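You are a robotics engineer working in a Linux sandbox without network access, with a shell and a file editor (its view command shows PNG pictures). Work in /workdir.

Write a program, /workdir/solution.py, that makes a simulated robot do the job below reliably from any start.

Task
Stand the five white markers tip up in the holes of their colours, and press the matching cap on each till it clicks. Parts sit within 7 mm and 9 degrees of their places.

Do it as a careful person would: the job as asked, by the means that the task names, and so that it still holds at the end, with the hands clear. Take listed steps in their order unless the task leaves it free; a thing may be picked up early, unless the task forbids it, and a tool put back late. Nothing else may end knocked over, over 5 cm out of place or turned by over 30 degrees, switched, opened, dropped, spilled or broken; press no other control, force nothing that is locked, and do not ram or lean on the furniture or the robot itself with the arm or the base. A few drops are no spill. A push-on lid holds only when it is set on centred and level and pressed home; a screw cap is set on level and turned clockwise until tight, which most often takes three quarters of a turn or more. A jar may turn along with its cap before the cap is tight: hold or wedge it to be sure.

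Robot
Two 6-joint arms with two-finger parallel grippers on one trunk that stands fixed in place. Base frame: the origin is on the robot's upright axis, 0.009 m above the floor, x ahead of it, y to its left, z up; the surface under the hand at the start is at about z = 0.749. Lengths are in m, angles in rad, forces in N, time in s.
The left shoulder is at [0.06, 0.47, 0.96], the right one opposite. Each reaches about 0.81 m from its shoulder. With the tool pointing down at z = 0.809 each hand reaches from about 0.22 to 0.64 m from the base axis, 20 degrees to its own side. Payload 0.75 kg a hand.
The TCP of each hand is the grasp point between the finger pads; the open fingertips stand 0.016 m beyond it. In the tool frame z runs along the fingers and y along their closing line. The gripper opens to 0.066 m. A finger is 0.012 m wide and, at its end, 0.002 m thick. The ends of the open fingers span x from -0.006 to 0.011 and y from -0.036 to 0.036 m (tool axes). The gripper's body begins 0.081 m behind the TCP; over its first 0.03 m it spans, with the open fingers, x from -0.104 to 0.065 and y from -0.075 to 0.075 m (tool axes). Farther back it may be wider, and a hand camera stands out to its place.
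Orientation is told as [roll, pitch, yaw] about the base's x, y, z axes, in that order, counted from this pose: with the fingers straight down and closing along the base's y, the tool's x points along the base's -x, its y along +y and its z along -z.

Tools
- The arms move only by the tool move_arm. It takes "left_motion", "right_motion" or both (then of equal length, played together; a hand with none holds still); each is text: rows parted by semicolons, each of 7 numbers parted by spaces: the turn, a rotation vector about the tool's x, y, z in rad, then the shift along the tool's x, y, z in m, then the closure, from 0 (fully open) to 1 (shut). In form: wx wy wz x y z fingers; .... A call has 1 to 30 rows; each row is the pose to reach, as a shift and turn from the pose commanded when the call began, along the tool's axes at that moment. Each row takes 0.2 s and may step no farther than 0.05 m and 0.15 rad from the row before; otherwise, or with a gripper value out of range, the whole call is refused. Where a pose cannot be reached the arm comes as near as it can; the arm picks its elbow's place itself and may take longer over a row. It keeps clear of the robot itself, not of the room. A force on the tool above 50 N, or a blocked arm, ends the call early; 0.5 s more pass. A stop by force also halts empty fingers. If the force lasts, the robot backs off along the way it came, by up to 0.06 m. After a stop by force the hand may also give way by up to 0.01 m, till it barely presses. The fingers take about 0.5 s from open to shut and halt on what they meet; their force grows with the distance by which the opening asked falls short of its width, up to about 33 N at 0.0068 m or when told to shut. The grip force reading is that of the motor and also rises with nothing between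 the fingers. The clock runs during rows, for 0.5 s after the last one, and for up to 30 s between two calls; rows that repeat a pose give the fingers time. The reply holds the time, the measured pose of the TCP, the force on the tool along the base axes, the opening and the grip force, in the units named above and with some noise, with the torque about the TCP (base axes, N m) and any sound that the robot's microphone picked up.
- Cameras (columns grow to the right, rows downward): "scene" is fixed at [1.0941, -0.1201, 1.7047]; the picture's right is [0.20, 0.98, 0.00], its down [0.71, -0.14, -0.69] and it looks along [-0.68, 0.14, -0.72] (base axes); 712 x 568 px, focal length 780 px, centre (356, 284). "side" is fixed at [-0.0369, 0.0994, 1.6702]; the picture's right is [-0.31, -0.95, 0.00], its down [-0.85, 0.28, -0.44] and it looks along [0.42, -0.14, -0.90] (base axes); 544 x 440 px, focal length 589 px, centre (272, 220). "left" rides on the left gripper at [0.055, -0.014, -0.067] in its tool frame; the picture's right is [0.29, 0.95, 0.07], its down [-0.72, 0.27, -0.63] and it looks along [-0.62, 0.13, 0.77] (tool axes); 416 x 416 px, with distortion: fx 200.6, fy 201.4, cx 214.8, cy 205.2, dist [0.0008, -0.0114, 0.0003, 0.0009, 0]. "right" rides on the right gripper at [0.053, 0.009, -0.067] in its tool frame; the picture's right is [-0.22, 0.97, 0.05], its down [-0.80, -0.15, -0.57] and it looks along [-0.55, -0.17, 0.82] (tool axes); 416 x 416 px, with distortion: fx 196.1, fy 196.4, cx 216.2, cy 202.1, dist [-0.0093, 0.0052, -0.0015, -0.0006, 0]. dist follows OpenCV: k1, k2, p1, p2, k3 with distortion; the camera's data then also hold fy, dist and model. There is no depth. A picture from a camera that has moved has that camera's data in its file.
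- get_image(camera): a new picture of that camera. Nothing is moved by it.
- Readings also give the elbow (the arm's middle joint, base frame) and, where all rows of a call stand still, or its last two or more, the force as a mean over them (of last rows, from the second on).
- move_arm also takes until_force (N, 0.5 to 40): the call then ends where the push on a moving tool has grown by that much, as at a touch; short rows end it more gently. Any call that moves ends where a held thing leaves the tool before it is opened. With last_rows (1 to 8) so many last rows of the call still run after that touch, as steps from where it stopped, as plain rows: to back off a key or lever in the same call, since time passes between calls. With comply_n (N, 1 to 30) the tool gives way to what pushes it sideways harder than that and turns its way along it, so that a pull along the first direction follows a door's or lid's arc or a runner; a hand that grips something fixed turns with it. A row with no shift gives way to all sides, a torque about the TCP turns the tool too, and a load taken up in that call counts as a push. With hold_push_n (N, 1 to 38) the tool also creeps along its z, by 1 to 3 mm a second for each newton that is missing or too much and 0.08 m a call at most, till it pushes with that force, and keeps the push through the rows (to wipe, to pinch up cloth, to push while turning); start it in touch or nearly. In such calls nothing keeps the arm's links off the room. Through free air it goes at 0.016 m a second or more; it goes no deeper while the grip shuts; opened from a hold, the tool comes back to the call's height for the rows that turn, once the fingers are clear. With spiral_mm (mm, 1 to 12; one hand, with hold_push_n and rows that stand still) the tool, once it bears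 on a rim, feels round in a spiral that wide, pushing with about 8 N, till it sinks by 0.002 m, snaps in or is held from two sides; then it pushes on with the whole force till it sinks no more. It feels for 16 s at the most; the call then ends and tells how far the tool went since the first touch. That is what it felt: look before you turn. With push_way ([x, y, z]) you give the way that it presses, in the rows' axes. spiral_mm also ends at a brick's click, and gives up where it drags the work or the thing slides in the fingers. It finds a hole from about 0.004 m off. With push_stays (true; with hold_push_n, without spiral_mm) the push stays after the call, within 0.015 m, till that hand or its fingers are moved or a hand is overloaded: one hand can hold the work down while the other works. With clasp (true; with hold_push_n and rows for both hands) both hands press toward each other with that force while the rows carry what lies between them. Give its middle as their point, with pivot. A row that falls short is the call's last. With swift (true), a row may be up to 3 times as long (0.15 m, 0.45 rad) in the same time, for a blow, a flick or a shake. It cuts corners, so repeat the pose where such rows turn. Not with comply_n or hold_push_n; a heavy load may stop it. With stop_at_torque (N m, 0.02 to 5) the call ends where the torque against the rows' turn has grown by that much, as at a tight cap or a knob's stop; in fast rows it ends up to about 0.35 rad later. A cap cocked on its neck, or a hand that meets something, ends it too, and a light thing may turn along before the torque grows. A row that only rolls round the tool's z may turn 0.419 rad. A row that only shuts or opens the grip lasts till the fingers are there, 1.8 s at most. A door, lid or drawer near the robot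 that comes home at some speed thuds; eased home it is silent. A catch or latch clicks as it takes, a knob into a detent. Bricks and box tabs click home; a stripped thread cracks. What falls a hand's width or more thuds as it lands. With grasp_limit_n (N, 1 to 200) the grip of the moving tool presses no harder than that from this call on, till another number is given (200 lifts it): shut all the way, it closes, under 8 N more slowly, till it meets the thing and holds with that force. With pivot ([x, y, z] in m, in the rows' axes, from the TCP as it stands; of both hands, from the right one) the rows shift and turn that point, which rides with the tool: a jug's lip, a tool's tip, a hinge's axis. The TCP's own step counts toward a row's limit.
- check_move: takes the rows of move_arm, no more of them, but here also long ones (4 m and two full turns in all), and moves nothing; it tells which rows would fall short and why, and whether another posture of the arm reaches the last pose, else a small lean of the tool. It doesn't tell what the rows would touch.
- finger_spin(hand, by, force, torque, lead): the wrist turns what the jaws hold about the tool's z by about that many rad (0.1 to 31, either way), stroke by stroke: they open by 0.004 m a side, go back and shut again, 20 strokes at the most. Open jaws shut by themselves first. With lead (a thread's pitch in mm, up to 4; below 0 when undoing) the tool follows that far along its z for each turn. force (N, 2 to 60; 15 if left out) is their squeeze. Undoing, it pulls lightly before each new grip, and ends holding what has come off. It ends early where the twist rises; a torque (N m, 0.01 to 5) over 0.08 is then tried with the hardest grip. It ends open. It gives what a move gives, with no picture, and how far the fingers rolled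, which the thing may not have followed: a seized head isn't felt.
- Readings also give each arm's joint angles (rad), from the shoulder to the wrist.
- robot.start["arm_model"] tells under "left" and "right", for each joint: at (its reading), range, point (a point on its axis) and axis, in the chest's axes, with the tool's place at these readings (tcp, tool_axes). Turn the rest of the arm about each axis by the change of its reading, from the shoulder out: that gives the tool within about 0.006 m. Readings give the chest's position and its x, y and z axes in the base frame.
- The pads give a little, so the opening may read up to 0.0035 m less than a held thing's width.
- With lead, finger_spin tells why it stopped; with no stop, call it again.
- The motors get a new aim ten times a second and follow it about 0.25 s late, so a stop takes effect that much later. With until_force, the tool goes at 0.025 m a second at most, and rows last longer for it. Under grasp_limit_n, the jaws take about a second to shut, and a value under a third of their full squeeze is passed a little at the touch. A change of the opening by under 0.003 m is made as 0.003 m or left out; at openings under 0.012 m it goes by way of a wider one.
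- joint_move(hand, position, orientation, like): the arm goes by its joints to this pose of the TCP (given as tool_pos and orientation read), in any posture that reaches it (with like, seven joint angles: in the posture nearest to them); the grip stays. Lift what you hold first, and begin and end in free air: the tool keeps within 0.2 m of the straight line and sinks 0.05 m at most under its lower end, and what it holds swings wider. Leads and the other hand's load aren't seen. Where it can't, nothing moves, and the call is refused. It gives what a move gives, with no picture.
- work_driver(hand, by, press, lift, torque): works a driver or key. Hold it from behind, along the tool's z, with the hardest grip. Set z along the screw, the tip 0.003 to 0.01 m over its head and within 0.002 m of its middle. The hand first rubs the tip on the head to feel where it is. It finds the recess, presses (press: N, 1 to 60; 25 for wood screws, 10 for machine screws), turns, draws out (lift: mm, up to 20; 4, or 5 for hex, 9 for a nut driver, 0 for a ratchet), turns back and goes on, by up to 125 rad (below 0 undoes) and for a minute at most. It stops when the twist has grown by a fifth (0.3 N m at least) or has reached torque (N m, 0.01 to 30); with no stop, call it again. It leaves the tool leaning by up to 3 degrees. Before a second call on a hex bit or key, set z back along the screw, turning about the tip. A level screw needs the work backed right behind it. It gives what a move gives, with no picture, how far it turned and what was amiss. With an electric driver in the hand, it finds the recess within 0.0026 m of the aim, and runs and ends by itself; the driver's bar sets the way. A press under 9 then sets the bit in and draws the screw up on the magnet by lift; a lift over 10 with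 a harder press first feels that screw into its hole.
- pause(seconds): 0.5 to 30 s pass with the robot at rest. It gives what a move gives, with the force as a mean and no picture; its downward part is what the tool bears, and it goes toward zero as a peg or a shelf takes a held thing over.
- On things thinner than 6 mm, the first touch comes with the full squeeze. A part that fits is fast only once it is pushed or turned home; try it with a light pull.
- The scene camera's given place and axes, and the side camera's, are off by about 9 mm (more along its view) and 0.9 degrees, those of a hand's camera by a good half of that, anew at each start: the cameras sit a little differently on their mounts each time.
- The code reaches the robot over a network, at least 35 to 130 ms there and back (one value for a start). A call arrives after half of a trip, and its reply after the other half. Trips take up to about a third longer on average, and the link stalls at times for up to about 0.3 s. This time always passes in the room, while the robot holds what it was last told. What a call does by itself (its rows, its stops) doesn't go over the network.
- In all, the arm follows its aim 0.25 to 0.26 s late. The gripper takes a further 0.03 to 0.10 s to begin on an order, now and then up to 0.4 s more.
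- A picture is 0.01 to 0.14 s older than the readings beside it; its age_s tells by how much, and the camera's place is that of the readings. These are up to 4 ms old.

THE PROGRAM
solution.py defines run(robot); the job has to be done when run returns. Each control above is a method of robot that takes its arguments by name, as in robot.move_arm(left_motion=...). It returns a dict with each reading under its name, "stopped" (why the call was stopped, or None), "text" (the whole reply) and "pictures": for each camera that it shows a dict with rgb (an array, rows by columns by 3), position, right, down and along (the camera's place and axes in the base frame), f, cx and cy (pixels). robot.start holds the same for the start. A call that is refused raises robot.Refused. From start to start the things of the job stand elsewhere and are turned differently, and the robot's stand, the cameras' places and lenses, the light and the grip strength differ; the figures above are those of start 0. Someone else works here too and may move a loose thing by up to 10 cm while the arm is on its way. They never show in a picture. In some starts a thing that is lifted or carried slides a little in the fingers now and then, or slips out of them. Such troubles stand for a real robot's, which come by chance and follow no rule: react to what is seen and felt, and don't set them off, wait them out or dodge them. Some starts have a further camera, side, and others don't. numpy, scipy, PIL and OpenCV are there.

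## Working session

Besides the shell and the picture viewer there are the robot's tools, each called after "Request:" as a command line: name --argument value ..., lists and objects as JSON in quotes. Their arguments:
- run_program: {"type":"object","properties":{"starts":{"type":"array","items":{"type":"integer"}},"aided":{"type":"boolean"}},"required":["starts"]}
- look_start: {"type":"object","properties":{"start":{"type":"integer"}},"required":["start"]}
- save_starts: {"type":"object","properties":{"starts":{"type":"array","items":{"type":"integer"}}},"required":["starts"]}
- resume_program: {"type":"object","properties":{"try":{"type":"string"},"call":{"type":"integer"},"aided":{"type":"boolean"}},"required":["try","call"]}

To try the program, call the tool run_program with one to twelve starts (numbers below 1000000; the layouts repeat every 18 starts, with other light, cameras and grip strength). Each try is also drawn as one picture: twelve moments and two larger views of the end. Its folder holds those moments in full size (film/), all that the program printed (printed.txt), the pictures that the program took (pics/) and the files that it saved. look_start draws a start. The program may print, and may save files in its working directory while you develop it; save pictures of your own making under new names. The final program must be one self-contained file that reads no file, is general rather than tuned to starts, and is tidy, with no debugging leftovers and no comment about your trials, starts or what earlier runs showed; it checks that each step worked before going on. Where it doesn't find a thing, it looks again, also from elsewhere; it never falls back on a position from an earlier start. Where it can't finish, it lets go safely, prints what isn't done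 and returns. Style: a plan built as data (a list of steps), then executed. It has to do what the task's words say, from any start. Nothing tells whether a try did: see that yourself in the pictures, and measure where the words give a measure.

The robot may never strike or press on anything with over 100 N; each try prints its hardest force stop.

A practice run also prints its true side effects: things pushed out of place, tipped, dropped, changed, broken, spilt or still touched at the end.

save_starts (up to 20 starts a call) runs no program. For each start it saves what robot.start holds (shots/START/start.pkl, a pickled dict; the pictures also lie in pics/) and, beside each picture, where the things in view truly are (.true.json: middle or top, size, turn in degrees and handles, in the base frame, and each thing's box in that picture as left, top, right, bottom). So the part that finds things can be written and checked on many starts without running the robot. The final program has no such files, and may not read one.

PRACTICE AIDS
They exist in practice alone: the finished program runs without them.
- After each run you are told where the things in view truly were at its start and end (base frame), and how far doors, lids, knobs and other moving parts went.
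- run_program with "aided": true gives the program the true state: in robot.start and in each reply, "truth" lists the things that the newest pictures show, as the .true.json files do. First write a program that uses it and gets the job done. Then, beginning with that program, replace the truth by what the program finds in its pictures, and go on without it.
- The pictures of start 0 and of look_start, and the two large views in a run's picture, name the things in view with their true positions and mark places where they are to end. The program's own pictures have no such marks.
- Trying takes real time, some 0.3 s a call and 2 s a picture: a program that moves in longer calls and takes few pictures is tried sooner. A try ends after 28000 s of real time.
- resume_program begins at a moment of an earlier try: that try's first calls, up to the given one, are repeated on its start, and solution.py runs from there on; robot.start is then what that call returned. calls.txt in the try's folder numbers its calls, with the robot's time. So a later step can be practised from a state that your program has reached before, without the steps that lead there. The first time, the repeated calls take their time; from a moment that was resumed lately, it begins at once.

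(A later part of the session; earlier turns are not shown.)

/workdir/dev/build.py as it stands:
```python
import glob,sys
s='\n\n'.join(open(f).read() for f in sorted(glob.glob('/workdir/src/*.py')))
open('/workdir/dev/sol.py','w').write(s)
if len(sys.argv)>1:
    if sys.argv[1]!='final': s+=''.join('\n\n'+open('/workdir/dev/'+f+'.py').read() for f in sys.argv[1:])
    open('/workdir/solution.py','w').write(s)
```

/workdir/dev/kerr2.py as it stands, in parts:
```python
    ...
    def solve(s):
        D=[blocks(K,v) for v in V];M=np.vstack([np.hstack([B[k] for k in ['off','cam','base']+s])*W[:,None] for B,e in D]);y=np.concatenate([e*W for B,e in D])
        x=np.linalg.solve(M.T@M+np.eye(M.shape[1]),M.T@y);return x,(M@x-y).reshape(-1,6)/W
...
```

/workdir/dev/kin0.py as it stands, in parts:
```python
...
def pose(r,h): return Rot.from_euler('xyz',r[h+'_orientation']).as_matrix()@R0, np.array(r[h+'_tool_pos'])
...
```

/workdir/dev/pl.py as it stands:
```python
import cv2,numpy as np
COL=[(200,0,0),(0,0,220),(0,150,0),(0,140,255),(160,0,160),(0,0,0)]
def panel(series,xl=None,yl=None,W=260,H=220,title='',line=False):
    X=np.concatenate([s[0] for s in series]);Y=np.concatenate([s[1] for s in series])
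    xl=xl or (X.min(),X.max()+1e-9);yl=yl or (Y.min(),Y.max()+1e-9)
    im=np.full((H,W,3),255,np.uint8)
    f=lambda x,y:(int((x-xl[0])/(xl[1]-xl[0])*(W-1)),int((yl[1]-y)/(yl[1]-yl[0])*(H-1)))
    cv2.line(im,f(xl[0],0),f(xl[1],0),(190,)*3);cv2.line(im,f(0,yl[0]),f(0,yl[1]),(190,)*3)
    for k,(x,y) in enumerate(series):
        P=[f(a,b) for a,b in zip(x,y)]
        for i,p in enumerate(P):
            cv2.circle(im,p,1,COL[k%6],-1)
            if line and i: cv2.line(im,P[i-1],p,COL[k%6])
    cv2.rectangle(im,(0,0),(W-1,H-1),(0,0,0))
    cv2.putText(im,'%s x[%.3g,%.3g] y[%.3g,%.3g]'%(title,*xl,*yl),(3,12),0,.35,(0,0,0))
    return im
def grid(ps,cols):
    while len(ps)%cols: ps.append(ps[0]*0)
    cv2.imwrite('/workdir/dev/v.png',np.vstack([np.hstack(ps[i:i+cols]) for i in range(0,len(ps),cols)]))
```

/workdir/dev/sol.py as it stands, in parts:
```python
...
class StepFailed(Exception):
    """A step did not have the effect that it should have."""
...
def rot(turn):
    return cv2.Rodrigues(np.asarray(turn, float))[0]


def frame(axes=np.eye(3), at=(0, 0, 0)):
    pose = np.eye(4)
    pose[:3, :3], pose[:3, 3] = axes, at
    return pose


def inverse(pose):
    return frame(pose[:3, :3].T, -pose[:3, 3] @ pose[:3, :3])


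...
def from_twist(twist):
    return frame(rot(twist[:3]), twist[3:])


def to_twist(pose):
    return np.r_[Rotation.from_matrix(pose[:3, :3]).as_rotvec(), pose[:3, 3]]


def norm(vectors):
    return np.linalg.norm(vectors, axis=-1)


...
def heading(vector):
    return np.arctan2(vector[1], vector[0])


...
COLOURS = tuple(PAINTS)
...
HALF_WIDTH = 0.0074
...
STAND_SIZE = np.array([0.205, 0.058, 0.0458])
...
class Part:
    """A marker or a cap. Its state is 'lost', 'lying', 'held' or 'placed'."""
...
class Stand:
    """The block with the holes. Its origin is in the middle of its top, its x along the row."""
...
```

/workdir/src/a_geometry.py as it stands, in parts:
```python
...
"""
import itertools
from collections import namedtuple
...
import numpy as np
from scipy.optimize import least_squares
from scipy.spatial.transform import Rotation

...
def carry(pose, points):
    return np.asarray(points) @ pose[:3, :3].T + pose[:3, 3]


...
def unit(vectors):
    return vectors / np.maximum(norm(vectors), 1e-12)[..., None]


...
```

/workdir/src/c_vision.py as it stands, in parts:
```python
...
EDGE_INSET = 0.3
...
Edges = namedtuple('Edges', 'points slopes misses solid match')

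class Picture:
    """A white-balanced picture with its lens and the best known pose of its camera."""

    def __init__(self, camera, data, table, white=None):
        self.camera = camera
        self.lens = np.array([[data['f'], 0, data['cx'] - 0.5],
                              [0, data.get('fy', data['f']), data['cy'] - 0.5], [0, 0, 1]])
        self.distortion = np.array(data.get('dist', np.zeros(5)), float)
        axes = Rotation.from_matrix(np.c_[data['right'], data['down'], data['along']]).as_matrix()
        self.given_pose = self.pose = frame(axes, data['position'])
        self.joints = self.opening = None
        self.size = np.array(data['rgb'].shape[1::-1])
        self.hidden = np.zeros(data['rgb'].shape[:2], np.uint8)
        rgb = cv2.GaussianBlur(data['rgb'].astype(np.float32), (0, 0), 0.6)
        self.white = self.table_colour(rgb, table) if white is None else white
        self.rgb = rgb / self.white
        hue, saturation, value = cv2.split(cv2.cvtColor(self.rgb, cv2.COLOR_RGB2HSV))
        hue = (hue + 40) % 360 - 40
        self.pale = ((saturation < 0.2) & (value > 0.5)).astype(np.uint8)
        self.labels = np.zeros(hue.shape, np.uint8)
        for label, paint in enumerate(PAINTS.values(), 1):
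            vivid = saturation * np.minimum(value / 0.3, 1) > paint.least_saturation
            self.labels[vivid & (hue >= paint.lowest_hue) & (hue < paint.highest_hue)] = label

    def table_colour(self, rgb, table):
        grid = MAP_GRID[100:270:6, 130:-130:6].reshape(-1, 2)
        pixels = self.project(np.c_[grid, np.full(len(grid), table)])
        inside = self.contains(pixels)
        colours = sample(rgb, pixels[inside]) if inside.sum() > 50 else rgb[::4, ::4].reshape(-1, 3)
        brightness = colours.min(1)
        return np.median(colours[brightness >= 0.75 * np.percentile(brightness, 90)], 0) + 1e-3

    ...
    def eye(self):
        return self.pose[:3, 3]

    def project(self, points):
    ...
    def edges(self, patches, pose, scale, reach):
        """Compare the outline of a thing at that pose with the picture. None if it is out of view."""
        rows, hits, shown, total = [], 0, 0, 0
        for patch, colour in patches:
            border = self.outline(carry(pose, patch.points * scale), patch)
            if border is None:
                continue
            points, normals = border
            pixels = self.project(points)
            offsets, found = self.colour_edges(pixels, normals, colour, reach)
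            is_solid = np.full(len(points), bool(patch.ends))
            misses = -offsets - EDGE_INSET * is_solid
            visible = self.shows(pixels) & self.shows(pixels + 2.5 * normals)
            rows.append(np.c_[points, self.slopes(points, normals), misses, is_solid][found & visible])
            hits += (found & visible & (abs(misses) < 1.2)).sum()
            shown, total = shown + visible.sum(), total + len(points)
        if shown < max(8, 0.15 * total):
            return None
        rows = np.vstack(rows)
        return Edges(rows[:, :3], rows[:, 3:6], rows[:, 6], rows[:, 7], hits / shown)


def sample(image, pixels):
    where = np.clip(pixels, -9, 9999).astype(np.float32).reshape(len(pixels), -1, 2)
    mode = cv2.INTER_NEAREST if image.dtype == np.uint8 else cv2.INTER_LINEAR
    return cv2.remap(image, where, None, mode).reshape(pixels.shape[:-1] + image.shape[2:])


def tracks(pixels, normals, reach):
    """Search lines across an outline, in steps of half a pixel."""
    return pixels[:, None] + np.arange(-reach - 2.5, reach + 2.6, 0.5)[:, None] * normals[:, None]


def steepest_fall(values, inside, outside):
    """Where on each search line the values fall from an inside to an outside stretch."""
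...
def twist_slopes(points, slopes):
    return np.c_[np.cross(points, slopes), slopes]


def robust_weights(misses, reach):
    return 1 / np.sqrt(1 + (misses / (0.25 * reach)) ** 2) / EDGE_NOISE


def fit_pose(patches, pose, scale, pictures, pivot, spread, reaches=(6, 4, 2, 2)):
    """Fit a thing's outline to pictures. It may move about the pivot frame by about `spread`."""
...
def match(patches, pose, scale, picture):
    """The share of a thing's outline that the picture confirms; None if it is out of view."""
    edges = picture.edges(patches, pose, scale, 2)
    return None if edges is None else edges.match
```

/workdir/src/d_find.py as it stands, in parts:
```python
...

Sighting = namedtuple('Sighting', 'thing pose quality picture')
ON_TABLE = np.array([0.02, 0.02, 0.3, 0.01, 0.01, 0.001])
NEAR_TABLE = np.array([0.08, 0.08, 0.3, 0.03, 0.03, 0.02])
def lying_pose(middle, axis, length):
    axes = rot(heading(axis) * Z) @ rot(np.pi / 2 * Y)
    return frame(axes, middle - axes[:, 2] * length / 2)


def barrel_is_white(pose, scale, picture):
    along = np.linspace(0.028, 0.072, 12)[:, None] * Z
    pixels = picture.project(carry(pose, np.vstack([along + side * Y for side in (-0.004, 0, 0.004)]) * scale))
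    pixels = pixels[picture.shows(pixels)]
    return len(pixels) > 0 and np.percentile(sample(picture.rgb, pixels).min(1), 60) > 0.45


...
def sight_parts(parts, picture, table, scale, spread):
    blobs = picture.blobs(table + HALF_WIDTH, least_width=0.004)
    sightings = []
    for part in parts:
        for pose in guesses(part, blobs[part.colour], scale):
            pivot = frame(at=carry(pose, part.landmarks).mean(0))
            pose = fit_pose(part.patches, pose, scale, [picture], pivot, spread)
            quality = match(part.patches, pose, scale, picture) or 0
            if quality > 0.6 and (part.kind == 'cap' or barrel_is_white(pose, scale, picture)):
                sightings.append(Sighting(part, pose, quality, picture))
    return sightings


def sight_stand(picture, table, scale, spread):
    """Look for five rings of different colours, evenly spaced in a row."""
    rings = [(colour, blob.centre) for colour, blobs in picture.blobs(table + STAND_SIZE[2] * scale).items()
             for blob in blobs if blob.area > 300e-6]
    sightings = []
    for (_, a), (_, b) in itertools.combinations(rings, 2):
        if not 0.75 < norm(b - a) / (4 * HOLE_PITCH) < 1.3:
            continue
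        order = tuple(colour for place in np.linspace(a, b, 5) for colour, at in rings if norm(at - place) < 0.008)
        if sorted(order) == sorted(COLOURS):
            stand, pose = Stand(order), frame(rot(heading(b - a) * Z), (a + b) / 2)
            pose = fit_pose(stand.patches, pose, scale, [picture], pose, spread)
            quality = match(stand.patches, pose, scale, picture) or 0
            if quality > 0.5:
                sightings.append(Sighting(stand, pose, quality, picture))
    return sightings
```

View /workdir/dev/v.png

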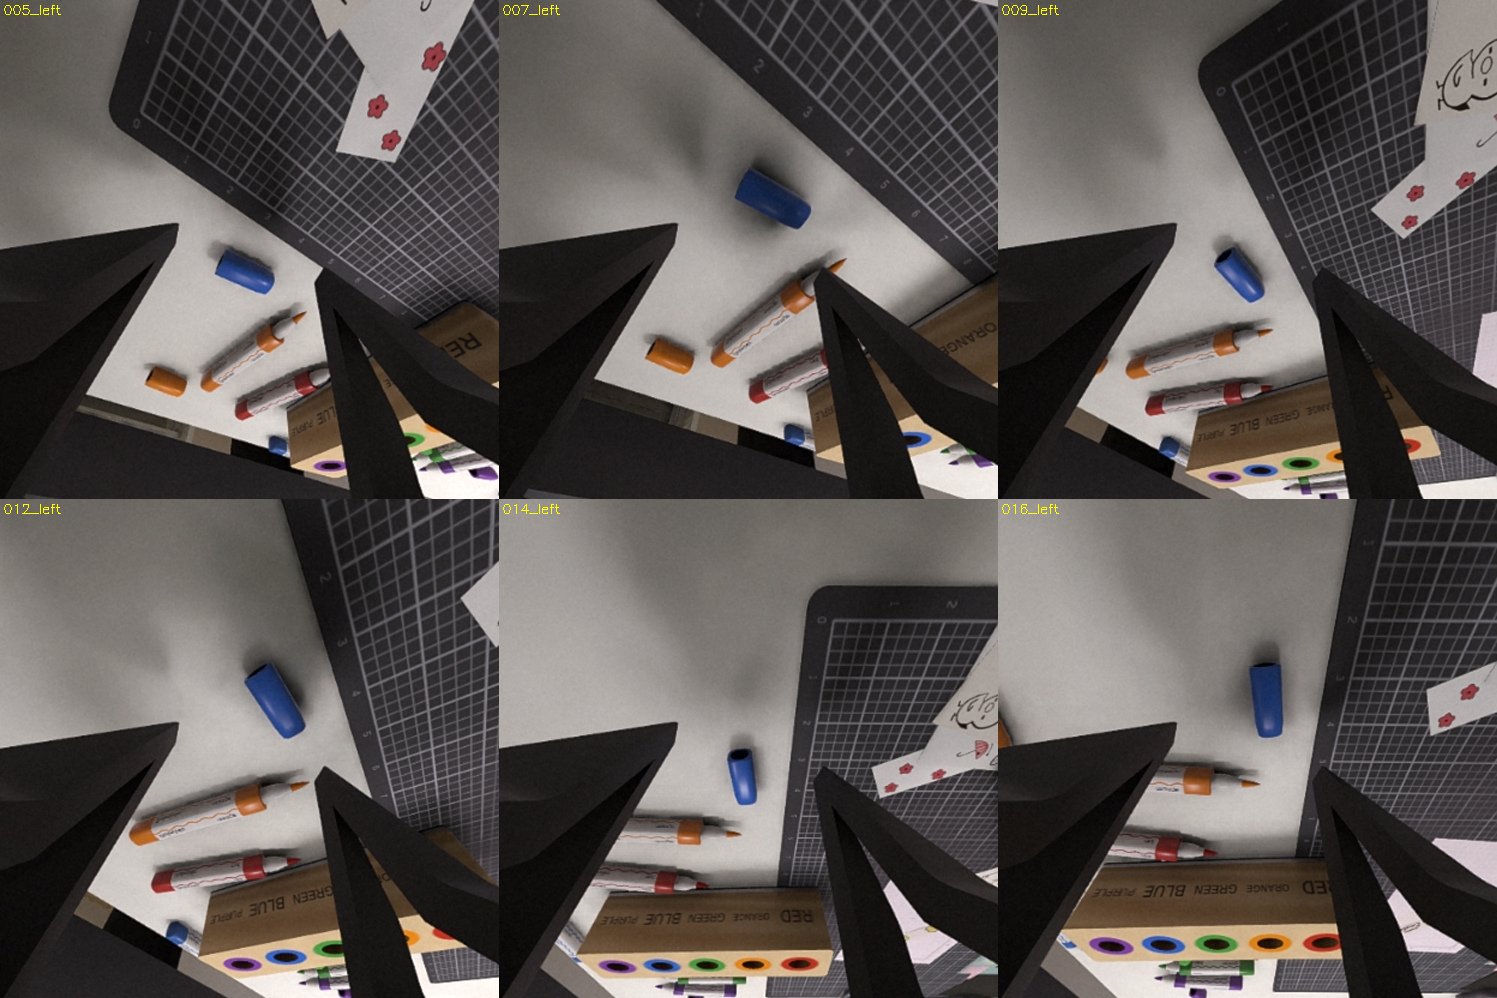

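```bash
cd /workdir && python dev/fr2.py; python - <<'E'
import pickle
s=pickle.load(open('shots/0/start.pkl','rb'))
p=s['pictures']['left'];print({k:v for k,v in p.items() if k!='rgb'});print(s.keys())
S,L=pickle.load(open('runs/003_start0/log.pkl','rb'));print(L[5]['r']['text'])
E
```

```text
0 0 [-1.84  0.    0.  ] res 1.80 within 1.71 [-1.84  0.    0.    0.    0.  ]
0 1 [ -4.56  30.51 -14.35] res 3.17 within 2.78 [ -4.55 -14.36  24.62  17.97  13.89]
0 2 [ -2.11  24.93 -13.1 ] res 5.02 within 4.97 [ -1.94 -13.75  -0.    28.73  -0.16]
0 3 [ -1.63 121.73 -35.94] res 2.90 within 2.58 [ -1.63 -35.94   0.     0.    36.52]
0 4 [ -2.89  53.84 -50.66] res 3.46 within 3.79 [ -2.89 -50.66   0.     0.    16.15]
0 5 [-1.87  0.    0.  ] res 3.94 within 3.85 [-1.87  0.    0.    0.    0.  ]
11 0 [-1.52  0.    0.  ] res 1.19 within 1.07 [-1.52  0.    0.    0.    0.  ]
11 1 [-15.9   32.27   2.49] res 5.38 within 5.49 [-14.6    0.62  37.45  30.46  -0.31]
11 2 [-14.02  23.47  29.06] res 4.40 within 3.47 [-13.73  28.17  -0.    21.29   4.9 ]
11 3 [ -2.1  133.62  -4.27] res 2.92 within 2.55 [-2.1  -4.27  0.    0.   40.09]
11 4 [-2.97 68.32  8.33] res 3.61 within 3.47 [-2.97  8.33  0.    0.   20.5 ]
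11 5 [-2.15  0.    0.  ] res 4.06 within 4.26 [-2.15  0.    0.    0.    0.  ]
16 0 [-1.86  0.    0.  ] res 1.37 within 1.49 [-1.86  0.    0.    0.    0.  ]
16 1 [ -1.19  30.94 -19.21] res 2.82 within 3.16 [ -1.05 -19.32  40.09 -13.44  37.45]
16 2 [-10.96  22.14  17.86] res 4.53 within 5.02 [-10.94  17.81  -0.    20.05   4.63]
16 3 [ -1.88 153.    -2.16] res 3.47 within 3.42 [-1.88 -2.16  0.    0.   45.9 ]
16 4 [ -2.67  57.07 -30.82] res 3.81 within 3.34 [ -2.67 -30.82   0.     0.    17.12]
16 5 [-1.95  0.    0.  ] res 3.94 within 3.58 [-1.95  0.    0.    0.    0.  ]
{'left_finger_force', 'chest axes', 'right_joint angles', 'left_mean force', 'time', 'left_contact_force', 'right_gripper_width', 'left_elbow', 'left_tool_pos', 'right_tool_pos', "right joints allow a turn about the tool's z of", 'left_gripper_width', 'right_moment', 'right_orientation', 'right_mean force', 'left_joint angles', 'right_contact_force', 'chest position', 'left_orientation', 'left_moment', "left joints allow a turn about the tool's z of", 'right_elbow', 'right_finger_force'}
{'position': array([0.3303, 0.1478, 1.044 ]), 'right': array([-0.2922,  0.9546, -0.0577]), 'down': array([0.7323, 0.262 , 0.6285]), 'along': array([ 0.6152,  0.1414, -0.7757]), 'f': 200.6, 'cx': 214.8, 'cy': 205.2, 'fy': 201.4, 'dist': array([ 0.0008, -0.0114,  0.0003,  0.0009,  0.    ]), 'model': 'radial', 'age_s': 0.025}
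dict_keys(['stopped', 'text', 'time', 'left_tool_pos', 'left_orientation', 'left_contact_force', 'left_moment', 'left_gripper_width', 'left_finger_force', 'left_joint angles', 'left_elbow', 'right_tool_pos', 'right_orientation', 'right_contact_force', 'right_moment', 'right_gripper_width', 'right_finger_force', 'right_joint angles', 'right_elbow', 'chest position', 'chest axes', 'pictures', 'arm_model'])
time: 12.8
left_tool_pos: [0.4319, 0.1604, 1.0039]
left_orientation: [0.141, 0.342, 1.592]
left_contact_force: [-5.1, 3.2, -1.2]
left_moment: [-0.02, -0.18, -0.01]
left_gripper_width: 0.066
left_finger_force: 0.1
left_joint angles: [0.546, 0.386, 0.0, 1.269, 0.368, 1.433, 2.072]
left_elbow: [0.2041, 0.3831, 1.2151]
right_tool_pos: [0.332, -0.4703, 1.0455]
right_orientation: [0.002, 0.014, 0.003]
right_contact_force: [3.9, 1.1, 1.4]
right_moment: [-0.04, -0.12, -0.02]
right_gripper_width: 0.066
right_finger_force: 0.0
right_joint angles: [-0.002, -0.276, 0.0, 1.913, 0.002, 1.52, -0.005]
right_elbow: [0.035, -0.4701, 1.2649]
chest position: [0.0002, 0.0, 0.96]
chest axes: [[1.0, 0.0, 0.0], [0.0, 1.0, 0.0], [0.0, 0.0, 1.0]]
```

```bash
cd /workdir && cat > src/e_arm.py <<'E'
# ---------------------------------------------------------------- the arms

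TOOL_DOWN = np.diag([-1.0, 1.0, -1.0])
UPPER_ARM, FOREARM, HAND = np.array([0.06, 0, 0.3]), 0.3, 0.1995
LOWEST = np.array([-2.5, -1.5, 0.25, -2.9, 0.33, -2.93])
HIGHEST = np.array([2.5, 1.15, 2.9, 2.9, 2.08, 2.93])
FRICTION = np.array([0.0016, 0.0125, 0.0055, 0.002, 0.003, 0.002])
SAG = np.array([0, 0.031, 0.024, 0.13, 0.06, 0])
LINK_WEIGHTS = np.array([0.7, 0.8, 0.3])
WIDEST = 0.066
BRISK, GENTLE = 0.03, 0.006


class Arm:
    """One arm. `joints` are as read, `aim` as commanded; `errors` lead from read to true poses.

    The errors are a twist of the arm's foot, an offset for each joint and a twist of the camera.
    The wrist always bends the same way, so no path between two postures meets its singularity.
    """

    spread = np.array([0.02] * 3 + [0.012] * 3 + [0.02, 0.02, 0.02, 0.06, 0.05, 0.05] + [0.006] * 3 + [0.01] * 3)

    def __init__(self, robot, side):
        mirror = 1 if side == 'right' else -1
        self.robot, self.side = robot, side
        self.shoulder = np.array([0.06, -0.47 * mirror, 0.96])
        self.rest = self.nominal_joints(frame(TOOL_DOWN, self.shoulder + (0.27, 0, 0.06)))
        self.errors = np.zeros(18)
        self.read(robot.start)
        self.opening = self.width
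        self.way = np.zeros(6, int)
        self.leads = np.outer([0, 1, -1], FRICTION)
        self.aim = self.joints - self.sag(self.joints)
        self.mount = inverse(self.chain(self.joints)[0]) @ given_pose(robot.start['pictures'][side])
        self.camera_in_tool = self.mount
        self.load = self.grasp = None

    def read(self, reply):
        axes = Rotation.from_euler('xyz', reply[f'{self.side}_orientation']).as_matrix() @ TOOL_DOWN
        self.joints = self.nominal_joints(frame(axes, reply[f'{self.side}_tool_pos']))
        self.width = reply[f'{self.side}_gripper_width']
        self.force = np.array(reply[f'{self.side}_contact_force'])

    def chain(self, joints):
        """The tool's nominal pose, with a point on each joint's axis and the axes."""
        turned = [np.eye(3)]
        for angle, axis in zip(joints - (0, 0, np.pi / 2, 0, 0, 0), (Z, Y, Y, X, Y, X)):
            turned.append(turned[-1] @ rot(angle * axis))
        elbow = self.shoulder + turned[2] @ UPPER_ARM
        wrist = elbow + turned[3][:, 0] * FOREARM
        tool = frame(turned[6][:, ::-1] * (-1, 1, 1), wrist + turned[6][:, 0] * HAND)
        axes = [link[:, column] for link, column in zip(turned[1:], (2, 1, 1, 0, 1, 0))]
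        return tool, np.array([self.shoulder, self.shoulder, elbow, wrist, wrist, wrist]), np.array(axes)

    def nominal_joints(self, tool):
        wrist = tool[:3, 3] - tool[:3, 2] * HAND - self.shoulder
        out, span, upper = norm(wrist[:2]), norm(wrist), norm(UPPER_ARM)
        rise = np.arctan2(wrist[2], out) + np.arccos(min((upper**2 + span**2 - FOREARM**2) / (2 * upper * span), 1))
        lean = np.arctan2(UPPER_ARM[2], UPPER_ARM[0]) - rise
        pitch = np.arctan2(upper * np.sin(rise) - wrist[2], out - upper * np.cos(rise))
        m = (rot(heading(wrist) * Z) @ rot(pitch * Y)).T @ (tool[:3, 2::-1] * (1, 1, -1))
        return np.array([heading(wrist), lean, pitch - lean + np.pi / 2, np.arctan2(m[1, 0], -m[2, 0]),
                         np.arccos(np.clip(m[0, 0], -1, 1)), np.arctan2(m[0, 1], m[0, 2])])

    def camera(self, joints, errors):
        foot = frame(at=self.shoulder)
        return (foot @ from_twist(errors[:6]) @ inverse(foot) @ self.chain(joints + errors[6:12])[0]
                @ self.mount @ from_twist(errors[12:]))

    def tool_at(self, joints):
        return self.camera(joints, self.errors) @ inverse(self.camera_in_tool)

    @property
    def tool(self):
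        return self.tool_at(self.joints)

    def joints_for(self, tool):
        """The readings at which the fingers truly have this pose."""
        foot = frame(at=self.shoulder)
        hand = tool @ self.camera_in_tool @ inverse(self.mount @ from_twist(self.errors[12:]))
        return self.nominal_joints(foot @ inverse(foot @ from_twist(self.errors[:6])) @ hand) - self.errors[6:12]

    @staticmethod
    def room(joints):
        """How far the joints are from the ends of their useful ranges."""
        return np.min([joints - LOWEST - (0, 0, 0.35, 0, 0, 0), HIGHEST - joints])

    def sag(self, joints):
        tool, points, axes = self.chain(joints)
        masses = np.array([points[2], points[3], tool[:3, 3]])
        levers = (np.cross(masses - points[:, None], -Z) * axes[:, None]).sum(-1)
        levers[3:, 0] = 0
        return SAG * (levers @ LINK_WEIGHTS)

    def play(self, aims, **options):
        """Send joint aims as rows, which count from the pose that was last commanded."""
        origin = inverse(self.chain(self.aim)[0])
        rows = [(*to_twist(origin @ self.chain(aim)[0]), np.clip(1 - self.opening / WIDEST, 0, 1)) for aim in aims]
        options[f'{self.side}_motion'] = '; '.join(' '.join(f'{value:.5f}' for value in row) for row in rows)
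        reply = self.robot.move_arm(**options)
        self.read(reply)
        self.aim = self.joints - self.sag(self.joints) if reply['stopped'] else aims[-1]
        if reply['stopped']:
            raise StepFailed(f'the {self.side} arm was stopped: {reply["stopped"]}')
        return reply

    def move(self, postures, pace=BRISK):
        """Go through the postures, aiming beyond each by what weight and friction will take back."""
        aims, last = [self.aim], self.joints
        for posture in postures:
            moving = abs(posture - last) > 0.001
            self.way[moving] = np.sign(posture - last)[moving]
            aim = posture - self.sag(posture) + self.leads[self.way, range(6)]
            aims += self.steps(aims[-1], aim, pace)
            last = posture
        for first in range(1, len(aims), 20):
            reply = self.play(aims[first:first + 20])
        lead = np.clip(self.aim - self.joints + self.sag(self.joints) - self.way * FRICTION, -0.012, 0.012)
        self.leads[self.way, range(6)] += 0.6 * (lead + self.way * FRICTION - self.leads[self.way, range(6)])
        return reply

    def steps(self, start, end, pace):
        """Aims between two aims, the tool going no more than `pace` metres from one to the next."""
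        tools = [self.chain(aim)[0] for aim in np.linspace(start, end, 9)]
        twists = np.array([to_twist(inverse(a) @ b) for a, b in zip(tools, tools[1:])])
        count = int(8 * max(norm(twists[:, :3]).max() / 4.5, norm(twists[:, 3:]).max()) / pace) + 1
        return list(np.linspace(start, end, count + 1)[1:])

    def glide(self, tool, pace=GENTLE, tolerance=0.004):
        """Go to a pose in a straight line, and correct until the readings agree with it."""
        start = self.tool
        twist = to_twist(inverse(start) @ tool)
        shares = np.linspace(0, 1, int(norm(twist[3:]) / 0.02) + 2)[1:]
        postures = [self.joints_for(start @ from_twist(twist * share)) for share in shares]
        if self.room(postures[-1]) < -0.07 or abs(np.diff([self.joints, *postures], axis=0)).max() > 1:
            raise StepFailed(f'a pose is out of the {self.side} arm\'s reach')
        self.move(postures, pace)
        for _ in range(4):
            if norm(self.tool[:3, 3] - tool[:3, 3]) > tolerance:
                self.move(postures[-1:], pace)

    def set_fingers(self, opening):
        self.opening = opening
        self.play([self.aim] * 2)
E
python - <<'E'
import re
s=open('/workdir/src/c_vision.py').read()
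s=s.replace("""        axes = Rotation.from_matrix(np.c_[data['right'], data['down'], data['along']]).as_matrix()
        self.given_pose = self.pose = frame(axes, data['position'])
""","""        self.pose = given_pose(data)
""")
s=s.replace('''class Picture:''','''def given_pose(data):
    return frame(Rotation.from_matrix(np.c_[data['right'], data['down'], data['along']]).as_matrix(), data['position'])


class Picture:''')
open('/workdir/src/c_vision.py','w').write(s)
s=open('/workdir/src/e_arm.py').read()
s=s.replace("LOWEST = np.array([-2.5, -1.5, 0.25,","LOWEST = np.array([-2.5, -1.5, 0.6,").replace("joints - LOWEST - (0, 0, 0.35, 0, 0, 0)","joints - LOWEST")
open('/workdir/src/e_arm.py','w').write(s)
E
python dev/build.py; python - <<'E'
import sys; sys.path.insert(0,'/workdir/dev')
from sol import *
import pickle,time
class R: pass
r=R();r.start=pickle.load(open('/workdir/shots/0/start.pkl','rb'))
for s in('left','right'):
    a=Arm(r,s);print(a.joints,r.start[s+'_joint angles'],a.tool[:3,3],a.rest,a.sag(a.joints))
    a.errors=np.random.randn(18)*a.spread;print(a.joints_for(a.tool)-a.joints)
    q=a.joints.copy();q[2]=.6;print(norm(a.chain(q)[1][3]-a.shoulder))
t=time.time()
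for i in range(1000): a.tool
print(time.time()-t)
E
```

```text
[-7.59848879e-01  3.32607319e-01  1.40224556e+00  5.07455498e-04
  1.42370273e+00 -7.55855509e-01] [0.759, 0.333, 0.0, 1.4, 0.0, 1.426, 0.756] [0.3843 0.162  0.9755] [ 0.         -0.28432654  2.00665512  0.          1.41926408  0.        ] [ 0.00000000e+00  1.86914335e-02  7.78929282e-03 -3.85317976e-06
 -6.09111090e-05  0.00000000e+00]
[ 0.00000000e+00 -3.33066907e-16  8.88178420e-16  1.57209315e-17
 -6.66133815e-16 -1.11022302e-16]
0.593706610815446
[ 7.20177136e-01  1.64684513e-01  1.47160294e+00 -1.17570720e-03
  1.52223491e+00  7.16172147e-01] [0.719, 0.166, 0.0, 1.47, 0.0, 1.524, 0.716] [ 0.3641 -0.2035  1.027 ] [ 0.         -0.28432654  2.00665512  0.          1.41926408  0.        ] [ 0.00000000e+00  1.62237365e-02  7.87870466e-03  9.11721662e-06
 -6.07918306e-05 -0.00000000e+00]
[-2.22044605e-16  4.16333634e-16  1.11022302e-15 -2.40692882e-17
 -1.33226763e-15 -5.55111512e-16]
0.5937066108154457
0.08082103729248047
```

```bash
cd /workdir && df -h . | tail -1 && sed -i 's/-1.5, 0.6, -2.9/-1.5, 0.66, -2.9/' src/e_arm.py && cat > src/f_hand.py <<'E'
# ---------------------------------------------------------------- the shape of a hand

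FINGER_OUTLINE = np.array([[-15.2, 3.5, -20], [-2.35, 0, 16], [7.25, 0, 16], [7.25, 2.3, 16], [14.6, 17.9, -20]]) / 1000
FINGER_EDGES = ((0, 1, 14), (1, 2, 6), (3, 4, 14))

Piece = namedtuple('Piece', 'corners planes')


def piece(*boxes):
    """The convex hull of boxes, each given as ranges of x, y and z in millimetres."""
    corners = np.unique([corner for box in boxes for corner in itertools.product(*box)], axis=0) / 1000
    return Piece(corners, np.unique(ConvexHull(corners).equations.round(6), axis=0))


FINGER = piece(((-2.4, 7.3), (0, 2.3), (16,)), ((-15.2, 14.6), (0, 18), (-20,)), ((-24, 21), (0, 40), (-75,)))
HAND_BODY = (
    piece(((-42, 42), (-78, 78), (-118, -73))),
    piece(((35, 77), (-30, 30), (-104, -57))),
    piece(((-110, -30), (-28, 28), (-148, -79))),
    piece(((-40, 40), (-40, 40), (-225, -110))),
)


def on_finger(points, side, opening):
    return (points + opening / 2 * Y) * (1, side, 1)


def seen_from(picture, pose):
    view = copy.copy(picture)
    view.pose = pose
    return view


def mask_fingers(picture, camera_in_tool):
    """Mark the pixels of a hand's picture that its own fingers cover."""
    view = seen_from(picture, camera_in_tool)
    roots = FINGER_OUTLINE[[0, 4]] + 1.2 * (FINGER_OUTLINE[[0, 4]] - FINGER_OUTLINE[[1, 3]])
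    mask = np.zeros_like(picture.hidden)
    for side in (-1, 1):
        pixels = view.project(on_finger(np.vstack([FINGER_OUTLINE, roots]), side, picture.opening))
        cv2.fillConvexPoly(mask, cv2.convexHull(pixels.round().astype(np.int32)), 1)
    picture.hidden = cv2.dilate(mask, np.ones((5, 5), np.uint8))


def locate_fingers(arm, pictures):
    """The camera's pose between the fingertips, which are all that stays dark in every picture."""
    brightness = np.percentile([picture.rgb.mean(2) for picture in pictures], 85, axis=0).astype(np.float32)
    twist, prior = np.zeros(6), 1 / np.array([0.005] * 3 + [0.005] * 3) ** 2
    for reach in (30, 24, 16, 12, 8, 5, 3, 2, 2):
        view, rows = seen_from(pictures[0], arm.mount @ from_twist(twist)), []
        for side, (first, second, count) in itertools.product((-1, 1), FINGER_EDGES):
            corners = on_finger(FINGER_OUTLINE, side, view.opening)
            points = np.linspace(corners[first], corners[second], count + 2)[1:-1]
            pixels = view.project(points)
            normal = unit((pixels[-1] - pixels[0])[::-1] * (1, -1))
            normals = np.outer(np.sign((pixels - view.project(corners).mean(0)) @ normal), normal)
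            values = sample(brightness, tracks(pixels, normals, reach))
            offsets, found = steepest_fall(-values, values < 0.35, values > 0.5)
            slopes = twist_slopes(carry(inverse(view.pose), points), view.slopes(points, normals) @ view.pose[:3, :3])
            rows.append(np.c_[slopes, offsets][found])
        rows = np.vstack(rows)
        weighted = rows * 2 * robust_weights(rows[:, 6:], reach)
        normal = weighted[:, :6].T @ weighted
        twist -= np.linalg.solve(normal[:, :6] + np.diag(prior), normal[:, 6] + twist * prior)
    if (abs(rows[:, 6]) < 1).sum() < 30:
        raise StepFailed(f'the {arm.side} fingertips were not found')
    return arm.mount @ from_twist(twist)
E
python - <<'E'
s=open('/workdir/src/a_geometry.py').read()
s=s.replace("import itertools","import copy\nimport itertools").replace("from scipy.optimize import least_squares\n","from scipy.spatial import ConvexHull\n")
open('/workdir/src/a_geometry.py','w').write(s)
s=open('/workdir/src/d_find.py').read()
s=s.replace("Sighting = namedtuple('Sighting', 'thing pose quality picture')","Sighting = namedtuple('Sighting', 'thing pose quality picture pixels')")
s=s.replace('''def barrel_is_white''','''def sighting(thing, pose, scale, picture):
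    quality = match(thing.patches, pose, scale, picture) or 0
    return Sighting(thing, pose, quality, picture, picture.project(carry(pose, thing.landmarks * scale)))


def barrel_is_white''')
s=s.replace('''            pose = fit_pose(part.patches, pose, scale, [picture], pivot, spread)
            quality = match(part.patches, pose, scale, picture) or 0
            if quality > 0.6 and (part.kind == 'cap' or barrel_is_white(pose, scale, picture)):
                sightings.append(Sighting(part, pose, quality, picture))
''','''            seen = sighting(part, fit_pose(part.patches, pose, scale, [picture], pivot, spread), scale, picture)
            if seen.quality > 0.6 and (part.kind == 'cap' or barrel_is_white(seen.pose, scale, picture)):
                sightings.append(seen)
''')
s=s.replace('''            stand, pose = Stand(order), frame(rot(heading(b - a) * Z), (a + b) / 2)
            pose = fit_pose(stand.patches, pose, scale, [picture], pose, spread)
            quality = match(stand.patches, pose, scale, picture) or 0
            if quality > 0.5:
                sightings.append(Sighting(stand, pose, quality, picture))
    return sightings''','''            stand, pose = Stand(order), frame(rot(heading(b - a) * Z), (a + b) / 2)
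            pose = fit_pose(stand.patches, pose, scale, [picture], pose, spread)
            sightings.append(sighting(stand, pose, scale, picture))
    return [seen for seen in sightings if seen.quality > 0.5]


def most_agreed(sightings):
    """The sighting that most others of the same thing bear out."""
    marks = np.array([carry(seen.pose, seen.thing.landmarks) for seen in sightings])
    nearness = np.exp(-(norm(marks[:, None] - marks).max(-1) / 0.05) ** 2)
    return sightings[np.argmax(nearness @ [seen.quality - 0.45 for seen in sightings])]


def landmark_misses(seen, pose, scale):
    """How far a thing's landmarks, at this pose, are from where a sighting had them."""
    points = carry(pose, seen.thing.landmarks * scale)
    misses = (seen.picture.project(points) - seen.pixels).ravel()
    points, normals = points.repeat(2, 0), np.tile(np.eye(2), (len(points), 1))
    return Edges(points, seen.picture.slopes(points, normals), misses, 0 * misses, seen.quality)''')
open('/workdir/src/d_find.py','w').write(s)
E
cat > src/g_world.py <<'E'
# ---------------------------------------------------------------- what is known of the workplace

USUAL_TABLE = 0.757


class FixedCamera:
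    spread = np.array([0.014] * 3 + [0.012] * 3)
    joints = None

    def __init__(self, data):
        self.mount, self.errors = given_pose(data), np.zeros(6)

    def camera(self, _, errors):
        return self.mount @ from_twist(errors)


class World:
    def __init__(self, robot):
        self.robot = robot
        self.arms = [Arm(robot, side) for side in ('left', 'right')]
        self.cameras = {arm.side: arm for arm in self.arms}
        self.fixed = [name for name in robot.start['pictures'] if name not in self.cameras]
        self.cameras.update({name: FixedCamera(robot.start['pictures'][name]) for name in self.fixed})
        self.whites = {name: [] for name in self.cameras}
        self.insets = dict.fromkeys(self.cameras, EDGE_INSET)
        self.table, self.scale = USUAL_TABLE, 1.0
        self.stand = None
        self.markers = {colour: Part('marker', colour) for colour in COLOURS}
        self.caps = {colour: Part('cap', colour) for colour in COLOURS}
        self.parts = [*self.markers.values(), *self.caps.values()]

    def look(self, name):
        data = self.robot.get_image(camera=name)['pictures'][name]
        picture, camera = Picture(name, data, self.table, self.whites[name]), self.cameras[name]
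        if camera in self.arms:
            picture.joints = camera.joints = camera.nominal_joints(picture.pose @ inverse(camera.mount))
            picture.opening = camera.width
            mask_fingers(picture, camera.camera_in_tool)
        return self.correct(picture)

    def overview(self):
        return [self.look(name) for name in self.fixed]

    def correct(self, picture):
        camera = self.cameras[picture.camera]
        picture.pose, picture.inset = camera.camera(picture.joints, camera.errors), self.insets[picture.camera]
        return picture

    def calibrate(self, pictures):
        """Find stand and markers, and the errors of arms and cameras that make all pictures agree."""
        found = [seen for picture in pictures for seen in sight_stand(picture, self.table, self.scale, NEAR_TABLE)]
        if found:
            self.stand = most_agreed(found).thing
        found = [seen._replace(thing=self.stand) for seen in found if seen.thing.order == self.stand.order]
        for picture in pictures:
            found += sight_parts(self.markers.values(), picture, self.table, self.scale, NEAR_TABLE)
        best = {(seen.picture, seen.thing): seen for seen in sorted(found, key=lambda seen: seen.quality)}
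        things = list(dict.fromkeys(seen.thing for seen in found))
        for thing in things:
            pose = most_agreed([seen for seen in best.values() if seen.thing is thing]).pose
            thing.pose, thing.state = self.resting(thing, pose), 'lying'
        for reach in (400, 200, 100, 50, 25, 12, 6, 6):
            self.adjust(pictures, things, reach,
                        {key: landmark_misses(seen, seen.thing.pose, self.scale) for key, seen in best.items()})
        for reach in (5, 3, 2, 2, 2):
            edges = {(picture, thing): picture.edges(thing.patches, thing.pose, self.scale, reach)
                     for picture in pictures for thing in things}
            self.adjust(pictures, things, reach, {key: value for key, value in edges.items() if value})

    def resting(self, thing, pose):
        """The nearest pose in which a thing rests flat on the table."""
        if thing is self.stand:
            axes, height = rot(heading(pose[:3, 0]) * Z), STAND_SIZE[2]
        else:
            axes, height = lying_pose(Z, pose[:3, 2], 0)[:3, :3], HALF_WIDTH
        return frame(axes, (*pose[:2, 3], self.table + height * self.scale))

    def adjust(self, pictures, things, reach, observed):
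        """One least-squares step for table, scale, each camera's errors and inset, and the things."""
        sizes = [2] + [len(camera.spread) + 1 for camera in self.cameras.values()] + [3] * len(things)
        ends = np.cumsum(sizes)
        block = dict(zip([*self.cameras, *things], map(slice, ends, ends[1:])))
        values, spread = np.zeros(ends[-1]), np.ones(ends[-1])
        values[:2], spread[:2] = (self.table - USUAL_TABLE, self.scale - 1), (0.01, 0.025)
        for name, camera in self.cameras.items():
            values[block[name]] = *camera.errors, self.insets[name] - EDGE_INSET
            spread[block[name]] = *camera.spread, 0.3
        normal, gradient = np.diag(1 / spread**2), values / spread**2
        motions = {picture: camera_motions(self.cameras[picture.camera], picture.joints) for picture in pictures}
        for (picture, thing), edges in observed.items():
            levers = edges.points - (*thing.pose[:2, 3], self.table)
            rows = np.zeros((len(levers), ends[-1]))
            rows[:, :2] = np.c_[edges.slopes[:, 2], (edges.slopes * levers).sum(1)]
            rows[:, block[thing]] = twist_slopes(levers, edges.slopes)[:, 2:5]
            rows[:, block[picture.camera]] = np.c_[-twist_slopes(edges.points, edges.slopes) @ motions[picture].T,
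                                                   edges.solid]
            weights = robust_weights(edges.misses, reach) ** 2
            normal += rows.T * weights @ rows
            gradient += rows.T * weights @ edges.misses
        step = -np.linalg.solve(normal, gradient)
        self.table, self.scale = self.table + step[0], self.scale + step[1]
        for name, camera in self.cameras.items():
            camera.errors = camera.errors + step[block[name]][:-1]
            self.insets[name] += step[block[name]][-1]
        for thing in things:
            turn, x, y = step[block[thing]]
            thing.pose = self.resting(thing, frame(rot(turn * Z) @ thing.pose[:3, :3], thing.pose[:3, 3] + (x, y, 0)))
        for picture in pictures:
            self.correct(picture)


def camera_motions(camera, joints):
    """The twist, in the base frame, that a unit of each error gives to the camera."""
    back = inverse(camera.camera(joints, camera.errors))
    moved = np.array([camera.camera(joints, camera.errors + nudge) @ back for nudge in 1e-6 * np.eye(len(camera.errors))])
    return moved[:, (2, 0, 1, 0, 1, 2), (1, 2, 0, 3, 3, 3)] / 1e-6
E
python - <<'E'
s=open('/workdir/src/c_vision.py').read()
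s=s.replace("def __init__(self, camera, data, table, white=None):","def __init__(self, camera, data, table, whites):")
s=s.replace("""        self.white = self.table_colour(rgb, table) if white is None else white
        self.rgb = rgb / self.white
""","""        if len(whites) < 12:
            whites.append(self.table_colour(rgb, table))
        self.rgb = rgb / np.median(whites, 0)
""")
s=s.replace("        self.joints = self.opening = None\n","        self.joints = self.opening = None\n        self.inset = EDGE_INSET\n").replace("-offsets - EDGE_INSET * is_solid","-offsets - self.inset * is_solid")
open('/workdir/src/c_vision.py','w').write(s)
E
cat > dev/t_cal.py <<'E'
import sys; sys.path.insert(0,'/workdir/dev')
from sol import *
import pickle,time
np.set_printoptions(precision=1,suppress=True,linewidth=200)
class R:
    def get_image(s,camera): return {'pictures':{camera:s.next}}
for st in (0,11,16):
  S,L=pickle.load(open(f'/workdir/runs/003_start{st}/log.pkl','rb'))
  for off in (0,3):
    r=R();r.start=S;w=World(r);P=[];t0=time.time()
    for c in w.fixed: r.next=S['pictures'][c];P.append(w.look(c))
    rest=[]
    for a in w.arms:
        E=[e for e in L if e['h']==a.side and e.get('pic') is not None];Q=[]
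        for e in E[off::7]: r.next=e['pic'];Q.append(w.look(a.side))
        a.camera_in_tool=locate_fingers(a,Q)
        for p in Q: mask_fingers(p,a.camera_in_tool)
        P+=Q;rest+=E[off+2::3]
    w.calibrate(P);print(st,'t %.1f table %.4f scale %.4f'%(time.time()-t0,w.table,w.scale),w.stand.pose[:3,3]*1e3,{k:round(float(v),2) for k,v in w.insets.items()},[(t['centre'],t['size'][0]/.205,t['foot_top_z']) for t in S['truth'] if t['name']=='marker stand'])
    for a in w.arms: print('  ',a.errors*1e3,to_twist(inverse(a.mount)@a.camera_in_tool)*1e3)
    D=[]
    for e in rest:
        r.next=e['pic'];p=w.look(e['h']);f=fit_pose(w.stand.patches,w.stand.pose,w.scale,[p],w.stand.pose,ON_TABLE)
        if (match(w.stand.patches,f,w.scale,p) or 0)>.6: D.append(norm(f[:3,3]-w.stand.pose[:3,3])*1e3)
    print('   held out',len(D),np.percentile(D,[50,90,100]))
E
python dev/build.py; python dev/t_cal.py
```

```text
/dev/vda        252G  2.1G   80G   3% /Traceback (most recent call last):
  File "/workdir/dev/t_cal.py", line 15, in <module>
    for e in E[off::7]: r.next=e['pic'];Q.append(w.look(a.side))
                                                 ~~~~~~^^^^^^^^
  File "/workdir/dev/sol.py", line 692, in look
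    picture, camera = Picture(name, data, self.table, self.whites[name]), self.cameras[name]
                      ~~~~~~~^^^^^^^^^^^^^^^^^^^^^^^^^^^^^^^^^^^^^^^^^^^
  File "/workdir/dev/sol.py", line 174, in __init__
    self.lens = np.array([[data['f'], 0, data['cx'] - 0.5],
                           ~~~~^^^^^
KeyError: 'f'
```

```bash
cd /workdir && grep -n "'pic'" dev/calib.py | head -3; python - <<'E'
import pickle
S,L=pickle.load(open('/workdir/runs/003_start0/log.pkl','rb'))
print([list(e['pic'].keys()) if e.get('pic') is not None else None for e in L[:10]])
E
```

```text
30:        if not e.get('pic'): continue
31:        p=e['pic']['pictures'][e['h']];T=e['pic']['truth']
54:    for h in('left','right'): w=np.array([v['pic'].white for v in V if v['e']['h']==h]);print(h,w.mean(0),w.std(0),(w/w[:,1:2]).std(0))
[None, ['stopped', 'text', 'taken', 'truth', 'pictures'], None, ['stopped', 'text', 'taken', 'truth', 'pictures'], None, None, ['stopped', 'text', 'taken', 'truth', 'pictures'], None, ['stopped', 'text', 'taken', 'truth', 'pictures'], None]
```

```bash
cd /workdir && sed -i "s/r.next=e\['pic'\]/r.next=e['pic']['pictures'][e['h']]/" dev/t_cal.py && python dev/t_cal.py
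```

```text
0 t 5.6 table 0.7536 scale 1.0183 [421.9  50.6 800.3] {'left': -0.78, 'right': 1.08, 'scene': -1.29, 'side': -1.13} [([0.422, 0.051, 0.773], 1.0146341463414634, [0.749, 0.796])]
   [  9.2  -2.1 -11.4  -5.3  -4.4   5.5 -11.4   5.6  -5.1  72.5 -24.8 -39.5  -5.1  -6.6  -5.8   3.6   3.   -8.9] [ -3.5   1.3 -10.6   2.6   4.2  -8.2]
   [  0.7   1.6  -5.4  -8.5  -1.2   3.6  -5.4   1.2  -5.3  27.2 -22.1  51.    8.7   2.6   2.2  -0.4   0.9   2.4] [ 3.3  2.4 -5.8 -0.   1.   2.5]
   held out 48 [0.3 0.5 0.6]
0 t 4.9 table 0.7541 scale 1.0180 [422.   50.1 800.7] {'left': -0.32, 'right': 1.53, 'scene': -1.28, 'side': -1.17} [([0.422, 0.051, 0.773], 1.0146341463414634, [0.749, 0.796])]
   [  6.4  -5.4 -11.6  -5.4  -4.3   5.6 -11.6   8.6  -4.1  72.2 -26.6 -38.6  -3.4  -5.7  -5.2   3.2   3.3  -8.2] [ -3.5   1.3 -10.6   2.6   4.2  -8.2]
   [  2.6  -0.7  -4.8  -7.9  -2.1   3.9  -4.8   5.2  -6.6  27.1 -21.7  53.6   7.9   2.1   1.9  -0.2   0.7   2.2] [ 3.2  2.6 -5.9 -0.   1.   2.5]
   held out 46 [0.4 0.6 0.8]
11 t 5.1 table 0.7606 scale 1.0147 [500.3  45.2 807.1] {'left': -2.31, 'right': -1.59, 'scene': -1.43, 'side': -0.79} [([0.508, 0.046, 0.786], 1.0048780487804878, [0.763, 0.81])]
   [ -1.7 -13.5  -8.   -2.6  -7.1  -2.6  -8.   21.   -6.7  76.6  41.1  -0.   10.2   6.1   4.8  -1.    3.4 -10.2] [ 3.6  3.9  0.9 -0.8  1.7 -7. ]
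   [ 6.2  3.6 -1.3 -1.4 -2.  -0.8 -1.3  7.  -4.2  2.9 29.3  2.8 -4.  -4.4 -3.2 -0.2  7.   9. ] [-5.3 -1.1 -6.1 -0.8  8.  10. ]
   held out 44 [0.5 1.  2.6]
11 t 4.3 table 0.7610 scale 1.0131 [498.3  44.6 807.4] {'left': -2.05, 'right': -1.85, 'scene': -1.64, 'side': -0.81} [([0.508, 0.046, 0.786], 1.0048780487804878, [0.763, 0.81])]
   [-0.7 -5.6 -9.5 -2.8 -6.7  0.  -9.5 13.3 -1.8 77.9 37.9 -2.4 11.5  6.8  5.4 -1.   2.9 -8.7] [ 3.   3.8  0.8 -0.8  1.6 -7. ]
   [ 3.7  3.2 -0.3 -2.  -2.7 -0.6 -0.3  2.8 -1.5  4.  29.3  4.5 -0.2 -1.6 -1.2 -1.1  7.7  9.3] [-5.4 -1.9 -6.1 -0.7  7.9 10. ]
   held out 42 [0.4 1.  2.1]
16 t 4.6 table 0.7625 scale 1.0152 [452.6  48.4 809. ] {'left': 0.18, 'right': -1.5, 'scene': -1.53, 'side': -0.28} [([0.454, 0.049, 0.79], 1.0097560975609756, [0.766, 0.813])]
   [  8.8   2.8  -6.8  -2.7  -3.5  -4.4  -6.8 -10.3   6.5  46.4 -14.5 -47.6  -3.8   0.7  -0.3   0.1  -3.8   3.7] [-2.3  2.4 -6.  -0.2 -3.2  4.4]
   [ 0.4  7.   0.8  8.1  0.5 -2.2  0.8 -2.4  1.8 -7.1 44.8 -0.7  2.3 -1.  -0.7 -7.1  2.5  1.3] [-0.1  0.6 -4.1 -7.2  3.   2.1]
   held out 48 [0.4 1.  2.5]
16 t 4.7 table 0.7629 scale 1.0144 [453.1  47.8 809.4] {'left': -0.27, 'right': -1.07, 'scene': -1.55, 'side': -0.28} [([0.454, 0.049, 0.79], 1.0097560975609756, [0.766, 0.813])]
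   [  3.2  -3.5  -6.8  -3.   -3.7  -3.8  -6.8   2.2   2.9  46.3 -14.6 -48.3  -3.7  -0.2  -0.9   0.4  -3.6   3.2] [-2.3  2.9 -6.4 -0.3 -3.2  4.4]
   [-5.8 10.2 -0.9  6.8  1.1 -2.5 -0.9 -8.8 -1.5 -6.4 48.1 -4.5  2.8 -0.2 -0.1 -7.6  2.4  1.3] [-0.5  0.5 -3.7 -7.2  3.   2.1]
   held out 46 [0.4 1.1 2.5]
```

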